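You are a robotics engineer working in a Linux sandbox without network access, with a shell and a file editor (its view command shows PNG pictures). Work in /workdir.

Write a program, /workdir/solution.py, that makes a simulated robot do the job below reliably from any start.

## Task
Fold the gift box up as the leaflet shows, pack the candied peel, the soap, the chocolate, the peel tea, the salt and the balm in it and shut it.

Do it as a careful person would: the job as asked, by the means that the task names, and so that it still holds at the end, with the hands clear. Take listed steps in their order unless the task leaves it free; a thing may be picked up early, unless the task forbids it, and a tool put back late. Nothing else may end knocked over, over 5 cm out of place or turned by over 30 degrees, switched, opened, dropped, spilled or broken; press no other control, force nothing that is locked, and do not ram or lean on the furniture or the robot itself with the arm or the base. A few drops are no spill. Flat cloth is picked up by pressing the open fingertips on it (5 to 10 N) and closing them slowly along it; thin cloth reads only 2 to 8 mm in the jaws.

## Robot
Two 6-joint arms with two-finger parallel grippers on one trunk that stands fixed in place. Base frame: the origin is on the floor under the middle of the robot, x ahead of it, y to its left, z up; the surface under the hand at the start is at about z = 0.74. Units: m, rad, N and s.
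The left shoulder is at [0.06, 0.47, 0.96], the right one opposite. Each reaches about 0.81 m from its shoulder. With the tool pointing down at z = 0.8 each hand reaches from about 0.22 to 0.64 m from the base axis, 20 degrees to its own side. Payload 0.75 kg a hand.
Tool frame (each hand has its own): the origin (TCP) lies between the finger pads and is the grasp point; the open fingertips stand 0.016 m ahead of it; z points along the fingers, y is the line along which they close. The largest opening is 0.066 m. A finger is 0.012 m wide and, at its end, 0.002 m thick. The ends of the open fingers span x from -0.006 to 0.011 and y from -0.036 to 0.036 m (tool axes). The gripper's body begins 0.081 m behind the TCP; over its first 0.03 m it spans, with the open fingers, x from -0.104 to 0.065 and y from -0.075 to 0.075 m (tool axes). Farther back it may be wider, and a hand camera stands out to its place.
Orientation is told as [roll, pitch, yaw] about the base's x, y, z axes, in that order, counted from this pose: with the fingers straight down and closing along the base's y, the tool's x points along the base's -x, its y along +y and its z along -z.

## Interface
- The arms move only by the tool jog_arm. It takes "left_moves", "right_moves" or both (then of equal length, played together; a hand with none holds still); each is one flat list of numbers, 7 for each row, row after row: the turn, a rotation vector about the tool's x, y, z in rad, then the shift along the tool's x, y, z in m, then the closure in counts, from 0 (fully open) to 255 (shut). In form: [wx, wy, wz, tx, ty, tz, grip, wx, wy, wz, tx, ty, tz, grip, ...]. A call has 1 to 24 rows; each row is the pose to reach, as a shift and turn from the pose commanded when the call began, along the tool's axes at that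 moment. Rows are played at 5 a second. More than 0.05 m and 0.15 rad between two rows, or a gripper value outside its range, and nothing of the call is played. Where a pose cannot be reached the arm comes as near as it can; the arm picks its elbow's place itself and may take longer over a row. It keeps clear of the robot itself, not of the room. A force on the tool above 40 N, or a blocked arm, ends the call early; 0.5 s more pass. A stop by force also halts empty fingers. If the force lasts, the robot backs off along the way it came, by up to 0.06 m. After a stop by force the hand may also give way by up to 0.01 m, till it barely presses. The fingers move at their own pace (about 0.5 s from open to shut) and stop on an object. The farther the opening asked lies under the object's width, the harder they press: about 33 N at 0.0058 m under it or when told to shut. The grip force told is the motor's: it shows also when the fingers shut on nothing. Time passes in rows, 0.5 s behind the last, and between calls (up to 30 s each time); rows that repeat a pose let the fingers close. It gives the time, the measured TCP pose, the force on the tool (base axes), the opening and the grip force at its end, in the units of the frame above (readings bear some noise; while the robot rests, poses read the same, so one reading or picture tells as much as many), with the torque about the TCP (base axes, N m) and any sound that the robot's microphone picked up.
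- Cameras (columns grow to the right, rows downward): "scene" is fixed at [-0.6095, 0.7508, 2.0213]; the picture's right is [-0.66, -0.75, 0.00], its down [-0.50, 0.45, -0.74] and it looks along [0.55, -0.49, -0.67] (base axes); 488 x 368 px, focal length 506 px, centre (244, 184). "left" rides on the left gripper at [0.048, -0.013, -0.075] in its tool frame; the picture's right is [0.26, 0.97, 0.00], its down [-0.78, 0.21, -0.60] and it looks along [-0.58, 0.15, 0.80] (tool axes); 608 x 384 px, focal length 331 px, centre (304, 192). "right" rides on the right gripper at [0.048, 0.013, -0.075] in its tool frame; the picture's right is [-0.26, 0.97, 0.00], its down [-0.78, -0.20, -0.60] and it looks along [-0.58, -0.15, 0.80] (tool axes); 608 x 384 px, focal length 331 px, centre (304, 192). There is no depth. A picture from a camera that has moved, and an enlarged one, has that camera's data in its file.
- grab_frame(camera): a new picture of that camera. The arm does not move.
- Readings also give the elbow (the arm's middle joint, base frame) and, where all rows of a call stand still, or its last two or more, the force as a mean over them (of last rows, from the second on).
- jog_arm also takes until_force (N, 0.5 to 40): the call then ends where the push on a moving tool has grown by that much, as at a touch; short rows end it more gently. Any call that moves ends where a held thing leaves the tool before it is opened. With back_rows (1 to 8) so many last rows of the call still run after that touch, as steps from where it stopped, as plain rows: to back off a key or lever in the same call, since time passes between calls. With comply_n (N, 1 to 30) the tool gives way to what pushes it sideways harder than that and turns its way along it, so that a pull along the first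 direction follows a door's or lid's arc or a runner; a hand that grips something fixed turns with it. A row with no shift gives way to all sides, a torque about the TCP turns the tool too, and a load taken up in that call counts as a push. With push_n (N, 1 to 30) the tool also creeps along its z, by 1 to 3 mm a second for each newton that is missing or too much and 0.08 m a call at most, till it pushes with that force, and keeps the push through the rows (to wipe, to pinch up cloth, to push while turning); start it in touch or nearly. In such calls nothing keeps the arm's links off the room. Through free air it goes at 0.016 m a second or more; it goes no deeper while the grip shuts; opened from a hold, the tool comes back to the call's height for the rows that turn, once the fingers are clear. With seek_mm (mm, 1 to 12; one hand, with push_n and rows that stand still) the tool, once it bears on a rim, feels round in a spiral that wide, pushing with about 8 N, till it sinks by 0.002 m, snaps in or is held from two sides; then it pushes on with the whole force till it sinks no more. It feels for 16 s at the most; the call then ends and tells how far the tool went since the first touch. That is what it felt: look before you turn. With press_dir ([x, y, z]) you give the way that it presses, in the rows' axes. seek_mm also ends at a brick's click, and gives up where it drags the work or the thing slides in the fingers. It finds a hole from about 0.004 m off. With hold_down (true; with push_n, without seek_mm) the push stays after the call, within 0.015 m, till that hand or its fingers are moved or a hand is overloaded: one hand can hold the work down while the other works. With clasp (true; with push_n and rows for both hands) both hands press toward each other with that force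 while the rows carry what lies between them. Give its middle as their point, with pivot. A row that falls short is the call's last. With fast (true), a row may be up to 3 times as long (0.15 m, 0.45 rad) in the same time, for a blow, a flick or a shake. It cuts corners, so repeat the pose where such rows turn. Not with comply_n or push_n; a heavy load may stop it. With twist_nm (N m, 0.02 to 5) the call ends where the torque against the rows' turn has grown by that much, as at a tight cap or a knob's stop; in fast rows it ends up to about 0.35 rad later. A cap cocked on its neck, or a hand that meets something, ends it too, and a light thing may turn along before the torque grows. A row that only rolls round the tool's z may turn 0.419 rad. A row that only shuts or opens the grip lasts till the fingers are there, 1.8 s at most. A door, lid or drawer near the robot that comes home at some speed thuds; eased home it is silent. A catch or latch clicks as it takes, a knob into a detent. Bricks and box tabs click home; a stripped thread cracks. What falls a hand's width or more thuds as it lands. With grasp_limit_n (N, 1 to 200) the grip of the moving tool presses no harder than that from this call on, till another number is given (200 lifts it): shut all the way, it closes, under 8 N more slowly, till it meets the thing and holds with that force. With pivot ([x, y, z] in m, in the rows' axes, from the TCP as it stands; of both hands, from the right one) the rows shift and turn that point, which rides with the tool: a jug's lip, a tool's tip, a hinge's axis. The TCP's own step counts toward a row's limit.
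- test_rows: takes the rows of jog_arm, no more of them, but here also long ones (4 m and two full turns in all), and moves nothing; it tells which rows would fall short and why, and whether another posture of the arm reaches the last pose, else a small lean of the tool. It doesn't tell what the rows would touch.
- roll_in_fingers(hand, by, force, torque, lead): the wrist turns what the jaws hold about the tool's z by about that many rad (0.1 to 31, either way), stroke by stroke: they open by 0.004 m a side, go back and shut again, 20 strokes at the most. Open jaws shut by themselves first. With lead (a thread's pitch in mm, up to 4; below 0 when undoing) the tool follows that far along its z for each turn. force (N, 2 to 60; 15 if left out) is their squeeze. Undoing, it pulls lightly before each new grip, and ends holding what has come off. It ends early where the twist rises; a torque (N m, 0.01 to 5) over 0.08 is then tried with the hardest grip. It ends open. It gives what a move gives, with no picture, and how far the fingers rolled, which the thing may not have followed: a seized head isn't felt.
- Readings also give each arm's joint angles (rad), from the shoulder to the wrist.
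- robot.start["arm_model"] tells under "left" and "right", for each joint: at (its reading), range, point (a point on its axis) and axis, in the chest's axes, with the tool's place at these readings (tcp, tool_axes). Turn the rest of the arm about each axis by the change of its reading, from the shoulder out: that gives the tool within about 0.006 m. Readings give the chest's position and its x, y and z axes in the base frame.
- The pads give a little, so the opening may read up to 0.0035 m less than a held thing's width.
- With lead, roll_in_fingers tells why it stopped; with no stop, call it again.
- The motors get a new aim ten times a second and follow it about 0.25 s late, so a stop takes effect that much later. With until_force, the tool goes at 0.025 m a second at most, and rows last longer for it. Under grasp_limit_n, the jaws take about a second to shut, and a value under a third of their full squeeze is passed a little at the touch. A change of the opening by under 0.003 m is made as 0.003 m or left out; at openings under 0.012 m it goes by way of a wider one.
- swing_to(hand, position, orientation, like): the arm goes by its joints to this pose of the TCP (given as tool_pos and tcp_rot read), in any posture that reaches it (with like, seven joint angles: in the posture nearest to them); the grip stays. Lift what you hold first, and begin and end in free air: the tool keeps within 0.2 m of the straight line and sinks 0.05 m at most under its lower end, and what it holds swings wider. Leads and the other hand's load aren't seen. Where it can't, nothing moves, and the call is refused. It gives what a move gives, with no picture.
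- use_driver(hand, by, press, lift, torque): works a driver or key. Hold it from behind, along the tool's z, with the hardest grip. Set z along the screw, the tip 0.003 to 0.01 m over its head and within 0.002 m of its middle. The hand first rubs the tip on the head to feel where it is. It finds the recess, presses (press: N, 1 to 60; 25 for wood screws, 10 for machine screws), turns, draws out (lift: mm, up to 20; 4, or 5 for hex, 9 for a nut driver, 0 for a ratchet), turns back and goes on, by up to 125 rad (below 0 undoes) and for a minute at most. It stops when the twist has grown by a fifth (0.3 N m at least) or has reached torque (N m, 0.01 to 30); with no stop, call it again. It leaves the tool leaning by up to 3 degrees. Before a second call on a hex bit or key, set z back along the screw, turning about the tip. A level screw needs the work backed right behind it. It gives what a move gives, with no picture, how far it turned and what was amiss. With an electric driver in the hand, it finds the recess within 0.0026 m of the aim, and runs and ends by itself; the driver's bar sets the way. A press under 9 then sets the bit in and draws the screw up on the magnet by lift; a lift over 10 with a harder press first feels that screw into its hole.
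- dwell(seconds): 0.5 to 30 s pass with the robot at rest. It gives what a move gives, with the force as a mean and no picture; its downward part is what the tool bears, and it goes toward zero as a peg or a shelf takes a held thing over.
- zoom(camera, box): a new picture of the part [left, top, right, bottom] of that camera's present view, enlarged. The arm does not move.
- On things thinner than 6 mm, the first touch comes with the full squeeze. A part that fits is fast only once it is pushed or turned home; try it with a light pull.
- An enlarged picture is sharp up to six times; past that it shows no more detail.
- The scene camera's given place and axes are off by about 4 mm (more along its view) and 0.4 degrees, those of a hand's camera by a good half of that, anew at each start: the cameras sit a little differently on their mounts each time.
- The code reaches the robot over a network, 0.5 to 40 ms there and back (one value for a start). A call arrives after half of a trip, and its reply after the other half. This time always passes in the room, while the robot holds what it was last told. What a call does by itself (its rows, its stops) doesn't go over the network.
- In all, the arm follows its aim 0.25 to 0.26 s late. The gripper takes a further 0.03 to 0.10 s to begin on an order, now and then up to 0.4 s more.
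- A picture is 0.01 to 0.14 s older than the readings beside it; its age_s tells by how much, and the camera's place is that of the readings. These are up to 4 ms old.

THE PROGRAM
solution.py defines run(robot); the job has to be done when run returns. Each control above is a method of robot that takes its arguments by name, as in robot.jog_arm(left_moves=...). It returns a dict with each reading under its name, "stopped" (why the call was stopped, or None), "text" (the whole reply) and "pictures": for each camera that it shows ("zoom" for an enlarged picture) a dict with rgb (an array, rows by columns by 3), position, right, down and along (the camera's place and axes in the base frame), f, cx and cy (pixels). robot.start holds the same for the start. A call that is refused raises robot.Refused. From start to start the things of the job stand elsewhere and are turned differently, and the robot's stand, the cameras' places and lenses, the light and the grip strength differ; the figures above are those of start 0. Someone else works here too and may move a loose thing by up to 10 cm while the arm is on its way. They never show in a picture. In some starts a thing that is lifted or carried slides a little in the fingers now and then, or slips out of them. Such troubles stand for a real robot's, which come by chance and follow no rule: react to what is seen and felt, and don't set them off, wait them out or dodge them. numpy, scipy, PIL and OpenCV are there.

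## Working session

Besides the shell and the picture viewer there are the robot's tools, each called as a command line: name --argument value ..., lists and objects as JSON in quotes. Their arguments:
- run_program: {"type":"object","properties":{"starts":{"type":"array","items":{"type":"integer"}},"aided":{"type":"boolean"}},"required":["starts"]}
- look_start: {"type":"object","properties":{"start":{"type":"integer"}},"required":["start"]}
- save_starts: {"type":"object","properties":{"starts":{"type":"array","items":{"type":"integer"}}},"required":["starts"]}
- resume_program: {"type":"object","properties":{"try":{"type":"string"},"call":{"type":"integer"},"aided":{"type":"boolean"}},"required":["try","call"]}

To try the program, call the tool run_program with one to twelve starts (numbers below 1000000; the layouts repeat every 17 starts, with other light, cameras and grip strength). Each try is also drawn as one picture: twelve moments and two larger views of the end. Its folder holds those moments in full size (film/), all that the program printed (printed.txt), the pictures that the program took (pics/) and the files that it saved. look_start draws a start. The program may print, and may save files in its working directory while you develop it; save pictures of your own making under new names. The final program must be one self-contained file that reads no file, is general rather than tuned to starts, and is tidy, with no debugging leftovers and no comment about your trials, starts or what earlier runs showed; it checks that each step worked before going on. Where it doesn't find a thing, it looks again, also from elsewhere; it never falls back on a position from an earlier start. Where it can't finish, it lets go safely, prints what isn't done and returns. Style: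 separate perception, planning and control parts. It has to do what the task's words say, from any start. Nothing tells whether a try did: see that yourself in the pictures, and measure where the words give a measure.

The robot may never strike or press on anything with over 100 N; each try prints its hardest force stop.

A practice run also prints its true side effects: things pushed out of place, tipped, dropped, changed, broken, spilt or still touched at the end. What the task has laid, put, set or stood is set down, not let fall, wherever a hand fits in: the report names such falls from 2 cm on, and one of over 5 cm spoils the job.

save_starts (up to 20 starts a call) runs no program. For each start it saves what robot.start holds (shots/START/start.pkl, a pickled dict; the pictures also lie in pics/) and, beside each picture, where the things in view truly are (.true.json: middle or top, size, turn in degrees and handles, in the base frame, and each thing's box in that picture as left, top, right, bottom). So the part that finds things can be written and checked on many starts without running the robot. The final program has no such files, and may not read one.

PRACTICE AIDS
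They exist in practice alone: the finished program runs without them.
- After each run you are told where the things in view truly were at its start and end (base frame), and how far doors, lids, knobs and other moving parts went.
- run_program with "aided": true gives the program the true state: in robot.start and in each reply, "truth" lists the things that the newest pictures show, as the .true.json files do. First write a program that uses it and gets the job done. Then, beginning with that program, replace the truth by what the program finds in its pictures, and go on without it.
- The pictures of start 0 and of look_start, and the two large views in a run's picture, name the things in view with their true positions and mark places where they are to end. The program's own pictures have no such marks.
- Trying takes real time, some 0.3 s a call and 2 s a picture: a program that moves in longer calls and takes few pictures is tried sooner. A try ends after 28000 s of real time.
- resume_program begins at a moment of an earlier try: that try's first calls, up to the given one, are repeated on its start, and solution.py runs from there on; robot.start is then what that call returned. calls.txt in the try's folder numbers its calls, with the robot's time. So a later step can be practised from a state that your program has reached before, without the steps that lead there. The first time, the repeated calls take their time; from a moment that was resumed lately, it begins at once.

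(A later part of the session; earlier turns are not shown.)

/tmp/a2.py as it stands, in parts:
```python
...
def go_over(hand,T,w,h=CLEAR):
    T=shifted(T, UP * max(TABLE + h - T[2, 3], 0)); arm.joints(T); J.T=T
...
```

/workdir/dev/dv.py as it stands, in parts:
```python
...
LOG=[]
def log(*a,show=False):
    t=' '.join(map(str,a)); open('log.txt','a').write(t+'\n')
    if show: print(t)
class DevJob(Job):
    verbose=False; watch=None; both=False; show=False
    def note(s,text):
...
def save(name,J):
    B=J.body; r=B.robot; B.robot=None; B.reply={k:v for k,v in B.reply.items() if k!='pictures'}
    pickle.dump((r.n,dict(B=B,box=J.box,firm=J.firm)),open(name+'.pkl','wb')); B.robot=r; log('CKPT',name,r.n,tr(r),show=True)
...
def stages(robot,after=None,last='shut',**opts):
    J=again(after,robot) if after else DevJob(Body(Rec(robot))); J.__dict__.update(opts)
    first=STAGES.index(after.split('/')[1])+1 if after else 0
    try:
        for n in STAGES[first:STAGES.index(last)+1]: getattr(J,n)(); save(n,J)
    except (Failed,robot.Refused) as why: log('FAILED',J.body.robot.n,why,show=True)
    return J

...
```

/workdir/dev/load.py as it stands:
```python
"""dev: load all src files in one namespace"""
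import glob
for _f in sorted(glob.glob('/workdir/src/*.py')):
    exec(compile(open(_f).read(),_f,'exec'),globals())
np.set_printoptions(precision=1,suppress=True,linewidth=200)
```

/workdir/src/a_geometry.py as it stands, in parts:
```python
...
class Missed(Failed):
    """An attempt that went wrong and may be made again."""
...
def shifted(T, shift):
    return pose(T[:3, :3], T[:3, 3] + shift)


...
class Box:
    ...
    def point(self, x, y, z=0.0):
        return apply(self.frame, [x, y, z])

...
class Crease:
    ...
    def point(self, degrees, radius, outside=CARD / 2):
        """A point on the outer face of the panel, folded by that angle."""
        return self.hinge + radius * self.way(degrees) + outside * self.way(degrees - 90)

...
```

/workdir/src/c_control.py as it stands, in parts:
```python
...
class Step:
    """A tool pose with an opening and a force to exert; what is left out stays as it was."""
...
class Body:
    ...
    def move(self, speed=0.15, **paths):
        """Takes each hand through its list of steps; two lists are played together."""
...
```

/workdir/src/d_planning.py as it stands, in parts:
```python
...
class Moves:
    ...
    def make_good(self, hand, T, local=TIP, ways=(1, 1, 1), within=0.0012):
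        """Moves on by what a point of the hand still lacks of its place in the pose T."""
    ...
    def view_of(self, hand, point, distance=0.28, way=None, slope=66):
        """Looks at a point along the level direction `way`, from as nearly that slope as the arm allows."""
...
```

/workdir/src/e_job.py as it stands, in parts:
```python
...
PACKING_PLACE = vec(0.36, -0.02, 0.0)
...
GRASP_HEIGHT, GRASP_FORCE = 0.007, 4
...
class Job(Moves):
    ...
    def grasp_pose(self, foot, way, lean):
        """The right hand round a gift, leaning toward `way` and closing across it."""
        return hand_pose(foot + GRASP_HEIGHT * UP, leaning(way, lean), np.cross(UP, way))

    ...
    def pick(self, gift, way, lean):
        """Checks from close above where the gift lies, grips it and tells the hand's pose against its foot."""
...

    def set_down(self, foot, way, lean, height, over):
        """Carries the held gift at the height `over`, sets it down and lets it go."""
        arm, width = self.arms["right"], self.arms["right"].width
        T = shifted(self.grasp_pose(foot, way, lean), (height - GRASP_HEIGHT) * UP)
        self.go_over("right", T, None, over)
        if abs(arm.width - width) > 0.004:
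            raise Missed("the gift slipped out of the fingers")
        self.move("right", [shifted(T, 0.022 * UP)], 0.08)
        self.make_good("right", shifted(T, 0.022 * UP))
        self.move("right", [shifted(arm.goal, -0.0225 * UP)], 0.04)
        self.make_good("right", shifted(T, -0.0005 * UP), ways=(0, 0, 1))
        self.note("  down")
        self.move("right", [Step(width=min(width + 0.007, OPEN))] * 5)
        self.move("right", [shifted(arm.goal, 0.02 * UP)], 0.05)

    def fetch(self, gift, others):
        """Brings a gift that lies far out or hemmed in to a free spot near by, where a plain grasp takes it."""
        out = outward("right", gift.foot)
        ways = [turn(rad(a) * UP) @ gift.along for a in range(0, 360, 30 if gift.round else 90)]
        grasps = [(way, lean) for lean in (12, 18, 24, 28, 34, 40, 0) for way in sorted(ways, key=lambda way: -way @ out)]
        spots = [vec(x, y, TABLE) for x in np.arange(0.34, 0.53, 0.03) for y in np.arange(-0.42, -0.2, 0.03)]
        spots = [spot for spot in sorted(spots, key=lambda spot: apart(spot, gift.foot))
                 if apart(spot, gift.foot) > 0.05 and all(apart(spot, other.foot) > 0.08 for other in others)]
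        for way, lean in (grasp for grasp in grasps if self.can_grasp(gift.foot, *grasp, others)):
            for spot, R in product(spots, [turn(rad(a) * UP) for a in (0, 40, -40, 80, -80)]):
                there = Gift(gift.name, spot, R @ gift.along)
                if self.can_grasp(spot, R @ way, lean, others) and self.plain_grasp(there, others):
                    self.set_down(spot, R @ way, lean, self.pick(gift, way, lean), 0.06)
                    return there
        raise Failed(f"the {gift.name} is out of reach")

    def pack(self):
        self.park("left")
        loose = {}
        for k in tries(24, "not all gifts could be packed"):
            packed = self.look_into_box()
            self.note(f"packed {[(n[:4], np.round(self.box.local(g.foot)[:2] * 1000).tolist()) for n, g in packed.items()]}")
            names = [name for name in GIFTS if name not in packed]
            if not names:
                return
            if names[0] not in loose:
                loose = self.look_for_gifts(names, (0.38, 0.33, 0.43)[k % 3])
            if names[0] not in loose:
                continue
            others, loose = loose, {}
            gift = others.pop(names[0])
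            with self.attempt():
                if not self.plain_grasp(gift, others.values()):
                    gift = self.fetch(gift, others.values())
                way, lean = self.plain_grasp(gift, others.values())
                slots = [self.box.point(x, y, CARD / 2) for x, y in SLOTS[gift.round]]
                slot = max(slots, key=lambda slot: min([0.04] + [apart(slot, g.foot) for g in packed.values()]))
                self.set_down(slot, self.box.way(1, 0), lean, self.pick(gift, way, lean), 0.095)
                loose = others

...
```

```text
[260] MISSED the right hand cannot reach [0.5 0.  0.8]: (422.0,75.2,-19.4)  sh=1.00 | box [0.419, 0.076, 0.741] y-19 t0 
[290] MISSED the right hand cannot reach [0.5 0.  0.8]: (422.0,75.0,-19.4)  sh=1.00 | box [0.419, 0.076, 0.741] y-19 t0 
[305] MISSED the candied peel is no longer where it was: (422.1,75.0,-19.4)  sh=1.00 | box [0.419, 0.076, 0.741] y-19 t0 
[336] MISSED the right hand cannot reach [0.5 0.  0.8]: (422.0,75.3,-19.4)  sh=1.00 | box [0.419, 0.076, 0.741] y-19 t0 
[371] MISSED the right hand cannot reach [0.5 0.  0.8]: (422.1,75.1,-19.4)  sh=0.99 | box [0.419, 0.076, 0.741] y-19 t0 
[402] MISSED the right hand cannot reach [0.5 0.  0.8]: (422.1,75.0,-19.4)  sh=1.00 | box [0.419, 0.076, 0.741] y-19 t0 
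[427] MISSED the right hand cannot reach [0.5 0.  0.8]: (422.2,75.0,-19.4)  sh=1.00 | box [0.419, 0.076, 0.741] y-19 t0 
[458] MISSED the right hand cannot reach [0.5 0.  0.8]: (422.1,75.1,-19.4)  sh=1.00 | box [0.419, 0.076, 0.741] y-19 t0 
[484] MISSED the right hand cannot reach [0.5 0.  0.8]: (421.9,75.2,-19.4)  sh=0.99 | box [0.419, 0.076, 0.741] y-19 t0 
[512] MISSED the right hand cannot reach [0.5 0.  0.8]: (422.1,75.0,-19.4)  sh=0.99 | box [0.419, 0.076, 0.741] y-19 t0 
[540] MISSED the right hand cannot reach [0.5 0.  0.8]: (422.0,75.0,-19.4)  sh=0.90 | box [0.419, 0.076, 0.741] y-19 t0 
[561] MISSED the right hand cannot reach [0.5 0.  0.8]: (422.0,75.2,-19.4)  sh=0.99 | box [0.419, 0.076, 0.741] y-19 t0 
[588] MISSED the right hand cannot reach [0.5 0.  0.8]: (422.1,75.3,-19.4)  sh=1.00 | box [0.419, 0.076, 0.741] y-19 t0 
[624] MISSED the right hand cannot reach [0.5 0.  0.8]: (421.9,75.1,-19.4)  sh=0.99 | box [0.419, 0.076, 0.741] y-19 t0 
[650] MISSED the right hand cannot reach [0.5 0.  0.8]: (422.0,75.3,-19.4)  sh=1.00 | box [0.419, 0.076, 0.741] y-19 t0 
[679] MISSED the right hand cannot reach [0.5 0.  0.8]: (422.1,75.1,-19.4)  sh=1.00 | box [0.419, 0.076, 0.741] y-19 t0 
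[705] MISSED the right hand cannot reach [0.5 0.  0.8]: (422.3,75.0,-19.4)  sh=0.98 | box [0.419, 0.076, 0.741] y-19 t0 
FAILED 707 not all gifts could be packed

start 106: the program ran to its end; ended at 872 s after 792 calls; force stops 0; side effects: gift candied was dropped, not set down; candied peel was let fall 7 cm into its place; picture: runs/088_start106/film.png
truly, at the start (base frame, m): gift box middle [0.423, 0.055, 0.741], turned 22.0 degrees; candied peel middle [0.307, -0.187, 0.749], turned -95.0 degrees; gift box inside top [0.422, 0.057, 0.743], turned 22.0 degrees; soap middle [0.443, -0.245, 0.749], turned -67.0 degrees; chocolate middle [0.544, -0.182, 0.748], turned -108.0 degrees; peel tea middle [0.327, -0.365, 0.749], turned -91.0 degrees; salt middle [0.472, -0.333, 0.749], turned -110.0 degrees; balm middle [0.607, -0.383, 0.748], turned -98.0 degrees; gift box left side middle [0.307, 0.009, 0.741], turned to 0.0 degrees (shut 90.0, open 0.0); gift box left front ear middle [0.347, -0.091, 0.741], turned to -0.0 degrees (shut 90.0, open 0.0); gift box left back ear middle [0.268, 0.109, 0.741], turned to 0.0 degrees (shut 90.0, open 0.0); gift box front wall middle [0.463, -0.046, 0.741], turned to -0.0 degrees (shut 90.0, open 0.0); gift box back wall middle [0.382, 0.157, 0.741], turned to -0.0 degrees (shut 90.0, open 0.0); gift box wall top middle [0.474, -0.075, 0.741], turned to -0.0 degrees (shut 90.0, open 0.0); gift box inner wall middle [0.486, -0.103, 0.741], turned to -0.0 degrees (shut 90.0, open 0.0); gift box left lid wing middle [0.237, 0.214, 0.741], turned to 0.0 degrees (shut 90.0, open 0.0)
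truly, at the end (base frame, m): gift box middle [0.423, 0.055, 0.741], turned 22.0 degrees; candied peel middle [0.307, -0.262, 0.749], turned -94.0 degrees; gift box inside top [0.422, 0.057, 0.743], turned 22.0 degrees; soap middle [0.443, -0.245, 0.749], turned -67.0 degrees; chocolate middle [0.544, -0.182, 0.748], turned -108.0 degrees; peel tea middle [0.327, -0.365, 0.749], turned -91.0 degrees; salt middle [0.472, -0.333, 0.749], turned -110.0 degrees; balm middle [0.607, -0.383, 0.748], turned -98.0 degrees; gift box left front ear middle [0.347, -0.091, 0.741], turned to -0.0 degrees (shut 90.0, open 0.0); gift box lid flap middle [0.307, 0.346, 0.741], turned to 0.0 degrees (shut 90.0, open 0.0); gift box lid middle [0.344, 0.253, 0.741], turned to -0.0 degrees (shut 90.0, open 0.0); gift box inner wall middle [0.486, -0.103, 0.741], turned to -0.0 degrees (shut 90.0, open 0.0); gift box right lid wing middle [0.447, 0.298, 0.741], turned to 0.0 degrees (shut 90.0, open 0.0); gift box wall top middle [0.474, -0.075, 0.741], turned to -0.0 degrees (shut 90.0, open 0.0); gift box left lid wing middle [0.237, 0.214, 0.741], turned to 0.0 degrees (shut 90.0, open 0.0); gift box front wall middle [0.463, -0.046, 0.741], turned to -0.0 degrees (shut 90.0, open 0.0)
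truly, parts that move: gift box left side turns from 90 (shut) to 0 (open) degrees: 0 at the start, 0 to 0 on the way, 0 at the end; gift box left front ear turns from 90 (shut) to 0 (open) degrees: -0 at the start, -0 to -0 on the way, -0 at the end; gift box left back ear turns from 90 (shut) to 0 (open) degrees: 0 at the start, 0 to 0 on the way, 0 at the end; gift box front wall turns from 90 (shut) to 0 (open) degrees: -0 at the start, -0 to -0 on the way, -0 at the end; gift box back wall turns from 90 (shut) to 0 (open) degrees: -0 at the start, -0 to -0 on the way, -0 at the end; gift box wall top turns from 90 (shut) to 0 (open) degrees: -0 at the start, -0 to -0 on the way, -0 at the end; gift box inner wall turns from 90 (shut) to 0 (open) degrees: -0 at the start, -0 to -0 on the way, -0 at the end; gift box left lid wing turns from 90 (shut) to 0 (open) degrees: 0 at the start, 0 to 0 on the way, 0 at the end
 [0.5 0.1 0.8]: (423.8,52.7,21.3)  sh=0.99 | box [0.423, 0.055, 0.741] y22 t0 
[197] MISSED the right hand cannot reach [0.5 0.1 0.8]: (423.7,52.7,21.4)  sh=0.99 | box [0.423, 0.055, 0.741] y22 t0 
[222] MISSED the right hand cannot reach [0.5 0.1 0.8]: (423.6,52.6,21.3)  sh=0.99 | box [0.423, 0.055, 0.741] y22 t0 
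[246] MISSED the right hand cannot reach [0.5 0.1 0.8]: (423.6,52.6,21.4)  sh=1.00 | box [0.423, 0.055, 0.741] y22 t0 
[288] MISSED the right hand cannot reach [0.5 0.1 0.8]: (423.6,52.7,21.3)  sh=0.99 | box [0.423, 0.055, 0.741] y22 t0 
[314] MISSED the right hand cannot reach [0.5 0.1 0.8]: (423.6,52.8,21.3)  sh=0.99 | box [0.423, 0.055, 0.741] y22 t0 
[339] MISSED the right hand cannot reach [0.5 0.1 0.8]: (423.7,52.8,21.3)  sh=0.99 | box [0.423, 0.055, 0.741] y22 t0 
[384] MISSED the right hand cannot reach [0.5 0.1 0.8]: (423.7,52.7,21.3)  sh=0.99 | box [0.423, 0.055, 0.741] y22 t0 
[405] MISSED the right hand cannot reach [0.5 0.1 0.8]: (423.6,52.5,21.3)  sh=0.99 | box [0.423, 0.055, 0.741] y22 t0 
[427] MISSED the right hand cannot reach [0.5 0.1 0.8]: (423.6,52.6,21.3)  sh=1.00 | box [0.423, 0.055, 0.741] y22 t0 
[467] MISSED the right hand cannot reach [0.5 0.1 0.8]: (423.5,52.6,21.3)  sh=1.00 | box [0.423, 0.055, 0.741] y22 t0 
[491] MISSED the right hand cannot reach [0.5 0.1 0.8]: (423.7,52.6,21.3)  sh=0.99 | box [0.423, 0.055, 0.741] y22 t0 
[519] MISSED the right hand cannot reach [0.5 0.1 0.8]: (423.6,52.7,21.3)  sh=1.00 | box [0.423, 0.055, 0.741] y22 t0 
[561] MISSED the right hand cannot reach [0.5 0.1 0.8]: (423.8,52.7,21.3)  sh=1.00 | box [0.423, 0.055, 0.741] y22 t0 
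[584] MISSED the right hand cannot reach [0.5 0.1 0.8]: (423.4,52.5,21.3)  sh=1.00 | box [0.423, 0.055, 0.741] y22 t0 
[612] MISSED the right hand cannot reach [0.5 0.1 0.8]: (423.7,52.7,21.3)  sh=0.99 | box [0.423, 0.055, 0.741] y22 t0 
[657] MISSED the right hand cannot reach [0.5 0.1 0.8]: (423.6,52.6,21.3)  sh=1.00 | box [0.423, 0.055, 0.741] y22 t0 
[682] MISSED the right hand cannot reach [0.5 0.1 0.8]: (423.7,52.6,21.3)  sh=0.99 | box [0.423, 0.055, 0.741] y22 t0 
[710] MISSED the right hand cannot reach [0.5 0.1 0.8]: (423.6,52.7,21.3)  sh=0.99 | box [0.423, 0.055, 0.741] y22 t0 
[755] MISSED the right hand cannot reach [0.5 0.1 0.8]: (423.6,52.9,21.3)  sh=0.99 | box [0.423, 0.055, 0.741] y22 t0 
[790] MISSED the right hand cannot reach [0.5 0.1 0.8]: (423.6,52.6,21.3)  sh=1.00 | box [0.423, 0.055, 0.741] y22 t0 
FAILED 792 not all gifts could be packed

start 110: the program ran to its end; ended at 798 s after 657 calls; force stops 0; side effects: gift candied was dropped, not set down; candied peel was let fall 8 cm into its place; picture: runs/088_start110/film.png
truly, at the start (base frame, m): gift box middle [0.42, 0.064, 0.741], turned 25.0 degrees; candied peel middle [0.322, -0.166, 0.749], turned -49.0 degrees; gift box inside top [0.419, 0.066, 0.743], turned 25.0 degrees; soap middle [0.422, -0.227, 0.749], turned -117.0 degrees; chocolate middle [0.535, -0.246, 0.748], turned -99.0 degrees; salt middle [0.431, -0.378, 0.749], turned -131.0 degrees; balm middle [0.665, -0.231, 0.748], turned -74.0 degrees; gift box left side middle [0.307, 0.013, 0.741], turned to 0.0 degrees (shut 90.0, open 0.0); gift box left back ear middle [0.262, 0.11, 0.741], turned to 0.0 degrees (shut 90.0, open 0.0); gift box left front ear middle [0.352, -0.085,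 0.741], turned to -0.0 degrees (shut 90.0, open 0.0); gift box back wall middle [0.374, 0.164, 0.741], turned to -0.0 degrees (shut 90.0, open 0.0); gift box left lid wing middle [0.226, 0.214, 0.741], turned to 0.0 degrees (shut 90.0, open 0.0); gift box front wall middle [0.465, -0.035, 0.741], turned to -0.0 degrees (shut 90.0, open 0.0); gift box wall top middle [0.478, -0.063, 0.741], turned to -0.0 degrees (shut 90.0, open 0.0); gift box lid middle [0.331, 0.258, 0.741], turned to -0.0 degrees (shut 90.0, open 0.0); gift box inner wall middle [0.491, -0.09, 0.741], turned to -0.0 degrees (shut 90.0, open 0.0)
truly, at the end (base frame, m): gift box middle [0.42, 0.064, 0.741], turned 25.0 degrees; candied peel middle [0.33, -0.169, 0.749], turned -51.0 degrees; gift box inside top [0.419, 0.066, 0.743], turned 25.0 degrees; soap middle [0.422, -0.227, 0.749], turned -117.0 degrees; chocolate middle [0.535, -0.246, 0.748], turned -99.0 degrees; peel tea middle [0.304, -0.289, 0.749], turned -80.0 degrees; salt middle [0.431, -0.378, 0.749], turned -131.0 degrees; balm middle [0.665, -0.231, 0.748], turned -74.0 degrees; gift box left front ear middle [0.352, -0.085, 0.741], turned to -0.0 degrees (shut 90.0, open 0.0); gift box inner wall middle [0.491, -0.09, 0.741], turned to -0.0 degrees (shut 90.0, open 0.0); gift box wall top middle [0.478, -0.063, 0.741], turned to -0.0 degrees (shut 90.0, open 0.0); gift box left side middle [0.307, 0.013, 0.741], turned to 0.0 degrees (shut 90.0, open 0.0); gift box front wall middle [0.465, -0.035, 0.741], turned to -0.0 degrees (shut 90.0, open 0.0); gift box lid flap middle [0.289, 0.349, 0.741], turned to 0.0 degrees (shut 90.0, open 0.0); gift box lid middle [0.331, 0.258, 0.741], turned to -0.0 degrees (shut 90.0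, open 0.0); gift box right lid wing middle [0.432, 0.309, 0.741], turned to 0.0 degrees (shut 90.0, open 0.0)
truly, parts that move: gift box left side turns from 90 (shut) to 0 (open) degrees: 0 at the start, 0 to 0 on the way, 0 at the end; gift box left back ear turns from 90 (shut) to 0 (open) degrees: 0 at the start, 0 to 0 on the way, 0 at the end; gift box left front ear turns from 90 (shut) to 0 (open) degrees: -0 at the start, -0 to -0 on the way, -0 at the end; gift box back wall turns from 90 (shut) to 0 (open) degrees: -0 at the start, -0 to -0 on the way, -0 at the end; gift box left lid wing turns from 90 (shut) to 0 (open) degrees: 0 at the start, 0 to 0 on the way, 0 at the end; gift box front wall turns from 90 (shut) to 0 (open) degrees: -0 at the start, -0 to -0 on the way, -0 at the end; gift box wall top turns from 90 (shut) to 0 (open) degrees: -0 at the start, -0 to -0 on the way, -0 at the end; gift box lid turns from 90 (shut) to 0 (open) degrees: -0 at the start, -0 to -0 on the way, -0 at the end
ght hand cannot reach [0.5 0.1 0.8]: (418.1,59.5,24.5)  sh=0.99 | box [0.42, 0.064, 0.741] y25 t0 
[177] MISSED the right hand cannot reach [0.5 0.1 0.8]: (418.4,59.8,24.5)  sh=1.00 | box [0.42, 0.064, 0.741] y25 t0 
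[204] MISSED the right hand cannot reach [0.5 0.1 0.8]: (418.1,59.6,24.5)  sh=0.99 | box [0.42, 0.064, 0.741] y25 t0 
[228] MISSED the right hand cannot reach [0.5 0.1 0.8]: (418.3,59.6,24.5)  sh=0.99 | box [0.42, 0.064, 0.741] y25 t0 
[251] MISSED the right hand cannot reach [0.5 0.1 0.8]: (418.2,59.9,24.5)  sh=0.99 | box [0.42, 0.064, 0.741] y25 t0 
[276] MISSED the right hand cannot reach [0.5 0.1 0.8]: (418.3,59.6,24.5)  sh=0.99 | box [0.42, 0.064, 0.741] y25 t0 
[298] MISSED the right hand cannot reach [0.5 0.1 0.8]: (418.0,59.8,24.5)  sh=0.99 | box [0.42, 0.064, 0.741] y25 t0 
[325] MISSED the right hand cannot reach [0.5 0.1 0.8]: (418.2,59.8,24.5)  sh=1.00 | box [0.42, 0.064, 0.741] y25 t0 
[350] MISSED the right hand cannot reach [0.5 0.1 0.8]: (418.2,59.7,24.5)  sh=0.99 | box [0.42, 0.064, 0.741] y25 t0 
[372] MISSED the right hand cannot reach [0.5 0.1 0.8]: (418.3,59.6,24.5)  sh=0.99 | box [0.42, 0.064, 0.741] y25 t0 
[396] MISSED the right hand cannot reach [0.5 0.1 0.8]: (418.0,59.8,24.5)  sh=0.99 | box [0.42, 0.064, 0.741] y25 t0 
[422] MISSED the right hand cannot reach [0.5 0.1 0.8]: (418.0,59.7,24.5)  sh=0.99 | box [0.42, 0.064, 0.741] y25 t0 
[450] MISSED the right hand cannot reach [0.5 0.1 0.8]: (418.0,60.1,24.5)  sh=1.00 | box [0.42, 0.064, 0.741] y25 t0 
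[476] MISSED the right hand cannot reach [0.5 0.1 0.8]: (418.2,59.6,24.5)  sh=0.99 | box [0.42, 0.064, 0.741] y25 t0 
[498] MISSED the right hand cannot reach [0.5 0.1 0.8]: (418.1,59.6,24.5)  sh=0.99 | box [0.42, 0.064, 0.741] y25 t0 
[523] MISSED the right hand cannot reach [0.5 0.1 0.8]: (418.3,59.8,24.5)  sh=1.00 | box [0.42, 0.064, 0.741] y25 t0 
[547] MISSED the right hand cannot reach [0.5 0.1 0.8]: (418.1,59.6,24.5)  sh=0.99 | box [0.42, 0.064, 0.741] y25 t0 
[575] MISSED the right hand cannot reach [0.5 0.1 0.8]: (418.1,59.7,24.5)  sh=0.99 | box [0.42, 0.064, 0.741] y25 t0 
[599] MISSED the right hand cannot reach [0.5 0.1 0.8]: (418.1,59.8,24.5)  sh=0.99 | box [0.42, 0.064, 0.741] y25 t0 
[627] MISSED the right hand cannot reach [0.5 0.1 0.8]: (418.1,59.9,24.5)  sh=0.99 | box [0.42, 0.064, 0.741] y25 t0 
[655] MISSED the right hand cannot reach [0.5 0.1 0.8]: (418.1,60.1,24.4)  sh=0.99 | box [0.42, 0.064, 0.741] y25 t0 
FAILED 657 not all gifts could be packed
```

```bash
cd /workdir/runs && for d in 088_*; do echo "== $d"; grep -n -B3 -E "STOP|not in the fingers|no longer|slipped" $d/log.txt | grep -v "cannot reach" | sed -E 's/ +/ /g' | cut -c1-150 | head -14; done; grep -h "glance" 088_start10[05]/log.txt | sed -E 's/ +/ /g' | cut -c1-120 | head -50
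```

```text
== 088_start100
22-[177] packed []: (412.8,55.4,-33.8) sh=0.98 | box [0.409, 0.053, 0.741] y-34 t0 
23-[187] glance candied peel far=[ 332.8 -245.1] near=[ 332.6 -237.9] true=[0.328, -0.24, 0.749]
24-[195] picked: R w=0.2 sq=0 F=2 e=[ 2. 0.9 -0.7] | 
25:[195] MISSED the candied peel is not in the fingers: (412.8,55.4,-33.8) sh=0.98 | box [0.409, 0.053, 0.741] y-34 t0 
== 088_start101
== 088_start102
== 088_start103
74-[497] packed []: (420.4,24.8,11.5) sh=0.99 | box [0.421, 0.021, 0.741] y11 t0 
75-[510] glance candied peel far=[ 344.3 -219.1] near=[ 344.9 -219.4] true=[0.344, -0.222, 0.749]
76-[520] picked: R w=0.0 sq=0 F=3 e=[ 0.8 -0.3 -1.3] | 
77:[520] MISSED the candied peel is not in the fingers: (420.4,24.8,11.5) sh=0.99 | box [0.421, 0.021, 0.741] y11 t0 
== 088_start104
== 088_start105
6-[79] packed []: (422.3,75.2,-19.4) sh=1.00 | box [0.419, 0.076, 0.741] y-19 t0 
7-[92] glance candied peel far=[ 337.9 -235. ] near=[ 337.6 -235. ] true=[0.338, -0.235, 0.749]
8-[101] picked: R w=0.0 sq=11 F=4 e=[ 0.6 0.4 -1.1] | 
9:[101] MISSED the candied peel is not in the fingers: (422.3,75.2,-19.4) sh=1.00 | box [0.419, 0.076, 0.741] y-19 t0 
--
38-[295] packed []: (422.1,75.0,-19.4) sh=1.00 | box [0.419, 0.076, 0.741] y-19 t0 
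39-[305] glance candied peel far=[ 553.8 -184.5] near=None true=[0.321, -0.158, 0.749]
40:[305] MISSED the candied peel is no longer where it was: (422.1,75.0,-19.4) sh=1.00 | box [0.419, 0.076, 0.741] y-19 t0 
== 088_start106
10-[118] packed []: (423.6,52.5,21.3) sh=0.99 | box [0.423, 0.055, 0.741] y22 t0 
11-[128] glance candied peel far=[ 300.9 -189.6] near=[ 303.1 -187. ] true=[0.305, -0.184, 0.749]
12-[136] picked: R w=0.0 sq=25 F=5 e=[ 0.7 -0.7 -1.1] | 
13:[136] MISSED the candied peel is not in the fingers: (423.6,52.5,21.3) sh=0.99 | box [0.423, 0.055, 0.741] y22 t0 
== 088_start110
[64] glance candied peel far=[ 325.2 -238.7] near=[ 330.7 -240.2] true=[0.326, -0.24, 0.749]
[86] glance candied peel far=[ 329.5 -240.5] near=[ 330.7 -241. ] true=[0.325, -0.241, 0.749]
[110] glance candied peel far=[ 332.3 -238.5] near=[ 333.4 -238.9] true=[0.328, -0.24, 0.749]
[135] glance candied peel far=[ 327.3 -237.9] near=[ 333.3 -238.7] true=[0.328, -0.239, 0.749]
[160] glance candied peel far=[ 332.6 -238.6] near=[ 333.7 -239.3] true=[0.328, -0.24, 0.749]
[187] glance candied peel far=[ 332.8 -245.1] near=[ 332.6 -237.9] true=[0.328, -0.24, 0.749]
[210] glance candied peel far=[ 298.8 -181.3] near=[ 303.7 -182.2] true=[0.299, -0.182, 0.749]
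[238] glance candied peel far=[ 301.8 -183.9] near=[ 302.5 -183.8] true=[0.298, -0.184, 0.749]
[266] glance candied peel far=[ 301.1 -183.1] near=[ 302.1 -182.8] true=[0.297, -0.183, 0.749]
[291] glance candied peel far=[ 297.4 -181.9] near=[ 301.1 -183.1] true=[0.296, -0.183, 0.749]
[318] glance candied peel far=[ 298.6 -184.5] near=[ 298.9 -184.4] true=[0.294, -0.184, 0.749]
[340] glance candied peel far=[ 291.1 -183.8] near=[ 297.6 -184.1] true=[0.293, -0.184, 0.749]
[364] glance candied peel far=[ 296. -183.7] near=[ 297.9 -184.4] true=[0.293, -0.185, 0.749]
[394] glance candied peel far=[ 297.2 -186.3] near=[ 296.8 -185.1] true=[0.292, -0.185, 0.749]
[417] glance candied peel far=[ 290.9 -185.1] near=[ 296.1 -185.2] true=[0.291, -0.185, 0.749]
[440] glance candied peel far=[ 294. -183.7] near=[ 295.4 -184. ] true=[0.291, -0.184, 0.749]
[471] glance candied peel far=[ 296.5 -186.3] near=[ 295.7 -184.5] true=[0.291, -0.184, 0.749]
[497] glance candied peel far=[ 291.3 -183.8] near=[ 296. -184.5] true=[0.291, -0.184, 0.749]
[519] glance candied peel far=[ 295. -183.2] near=[ 296.3 -183.7] true=[0.291, -0.184, 0.749]
[544] glance candied peel far=[ 295.1 -183.2] near=[ 296.1 -184. ] true=[0.291, -0.184, 0.749]
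[569] glance candied peel far=[ 291.5 -182.9] near=[ 296. -183.5] true=[0.292, -0.183, 0.749]
[589] glance candied peel far=[ 294.1 -181.7] near=[ 295.6 -182.8] true=[0.291, -0.183, 0.749]
[620] glance candied peel far=[ 298.8 -182.3] near=[ 297.9 -180.7] true=[0.293, -0.181, 0.749]
[644] glance candied peel far=[ 291.6 -180.2] near=[ 297.5 -180.1] true=[0.293, -0.18, 0.749]
[64] glance candied peel far=[ 336. -234.1] near=[ 335.5 -234.4] true=[0.336, -0.234, 0.749]
[92] glance candied peel far=[ 337.9 -235. ] near=[ 337.6 -235. ] true=[0.338, -0.235, 0.749]
[119] glance candied peel far=[ 329.6 -164.4] near=[ 329. -164.6] true=[0.329, -0.164, 0.749]
[148] glance candied peel far=[ 328.5 -163.4] near=[ 328.3 -163.1] true=[0.329, -0.163, 0.749]
[173] glance candied peel far=[ 326.3 -162.7] near=[ 325.9 -162.4] true=[0.326, -0.162, 0.749]
[199] glance candied peel far=[ 327. -161.3] near=[ 326.9 -161.3] true=[0.327, -0.161, 0.749]
[226] glance candied peel far=[ 326.9 -161.6] near=[ 326.3 -161.2] true=[0.327, -0.161, 0.749]
[251] glance candied peel far=[ 324.1 -161.7] near=[ 323.9 -161.7] true=[0.324, -0.161, 0.749]
[284] glance candied peel far=[ 322.6 -160.8] near=[ 322. -160.7] true=[0.322, -0.161, 0.749]
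[305] glance candied peel far=[ 553.8 -184.5] near=None true=[0.321, -0.158, 0.749]
[323] glance candied peel far=[ 321.2 -158.2] near=[ 320.6 -158.5] true=[0.321, -0.158, 0.749]
[360] glance candied peel far=[ 320.8 -158.7] near=[ 320.5 -158.8] true=[0.32, -0.159, 0.749]
[389] glance candied peel far=[ 320.1 -159.9] near=[ 319.9 -160. ] true=[0.32, -0.16, 0.749]
[420] glance candied peel far=[ 321.4 -158.7] near=[ 321. -159.] true=[0.321, -0.159, 0.749]
[451] glance candied peel far=[ 319.8 -159.3] near=[ 319.3 -159.4] true=[0.319, -0.159, 0.749]
[473] glance candied peel far=[ 318.7 -157.2] near=[ 318. -156.9] true=[0.318, -0.157, 0.749]
[502] glance candied peel far=[ 317.1 -156.2] near=[ 316.6 -155.7] true=[0.317, -0.155, 0.749]
[530] glance candied peel far=[ 313.3 -161.3] near=[ 316.4 -156.7] true=[0.316, -0.156, 0.749]
[555] glance candied peel far=[ 317.1 -156.3] near=[ 316.6 -156.4] true=[0.317, -0.156, 0.749]
[579] glance candied peel far=[ 317.5 -152.6] near=[ 317.1 -152.7] true=[0.317, -0.152, 0.749]
[612] glance candied peel far=[ 315.9 -151.4] near=[ 315.2 -151.3] true=[0.316, -0.151, 0.749]
[642] glance candied peel far=[ 314.4 -152. ] near=[ 313.9 -152. ] true=[0.314, -0.152, 0.749]
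[668] glance candied peel far=[ 313.8 -150.4] near=[ 313.2 -150.5] true=[0.313, -0.15, 0.749]
[697] glance candied peel far=[ 312.4 -155.3] near=[ 314.8 -151.2] true=[0.315, -0.151, 0.749]
```

```bash
cd /workdir && python3 - <<'E'
p='src/e_job.py'; s=open(p).read()
old=s[s.index("    def set_down("):s.index("    def fetch(")]
new='''    def set_down(self, foot, way, lean, height, over):
        """Carries the held gift at the height `over`, sets it down and lets it go."""
        arm = self.arms["right"]
        T = shifted(self.grasp_pose(foot, way, lean), (height - GRASP_HEIGHT) * UP)
        self.go_over("right", T, None, over)
        self.move("right", [shifted(T, 0.022 * UP)], 0.08)
        if not self.holds_gift():
            raise Missed("the gift slipped out of the fingers")
        self.make_good("right", shifted(T, 0.022 * UP))
        self.move("right", [shifted(arm.goal, -0.0225 * UP)], 0.04)
        self.make_good("right", shifted(T, -0.0005 * UP), ways=(0, 0, 1))
        self.note("  down")
        self.move("right", [Step(width=min(arm.width + 0.007, OPEN))] * 5)
        self.move("right", [shifted(arm.goal, 0.02 * UP)], 0.05)

    def holds_gift(self):
        return self.arms["right"].grip == 0 and self.arms["right"].width > 0.03

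    def transfer(self, gift, way, lean, foot, new_way, over):
        """Takes a gift to another place; where the way there is barred, it goes back to its old one."""
        height = self.pick(gift, way, lean)
        try:
            self.set_down(foot, new_way, lean, height, over)
        finally:
            if self.holds_gift():
                self.set_down(gift.foot, way, lean, height, over)

'''
s=s.replace(old,new)
s=s.replace("self.set_down(spot, R @ way, lean, self.pick(gift, way, lean), 0.06)","self.transfer(gift, way, lean, spot, R @ way, 0.06)")
s=s.replace("self.set_down(slot, self.box.way(1, 0), lean, self.pick(gift, way, lean), 0.095)","self.transfer(gift, way, lean, slot, self.box.way(1, 0), 0.095)")
open(p,'w').write(s)
p='dev/dv.py'; s=open(p).read()
s=s.replace("""def log(*a,show=False):
    t=' '.join(map(str,a)); open('log.txt','a').write(t+'\\n')
    if show: print(t)""","""def log(*a,show=False):
    t=' '.join(map(str,a)); open('log.txt','a').write(t+'\\n')
    if t.startswith('FAILED'): print(t)""")
open(p,'w').write(s)
E
grep -n "def log" -A3 dev/dv.py
cat > solution.py <<'F'
import sys; sys.path.insert(0,'/workdir/dev')
from dv import *
def run(robot):
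    J=stages(robot,None,'get_bearings')
    J.box=Box(PACKING_PLACE); J.survey=lambda hand,x,y,distance: J.view_of(hand,J.box.point(x,y),distance)
    try:
        J.pack(); save('pack',J)
    except (Failed,robot.Refused) as why: log('FAILED',J.body.robot.n,why,show=True)
F
cp solution.py dev/packonly.py
```

```text
53:def log(*a,show=False):
54-    t=' '.join(map(str,a)); open('log.txt','a').write(t+'\n')
55-    if t.startswith('FAILED'): print(t)
56-class DevJob(Job):
```

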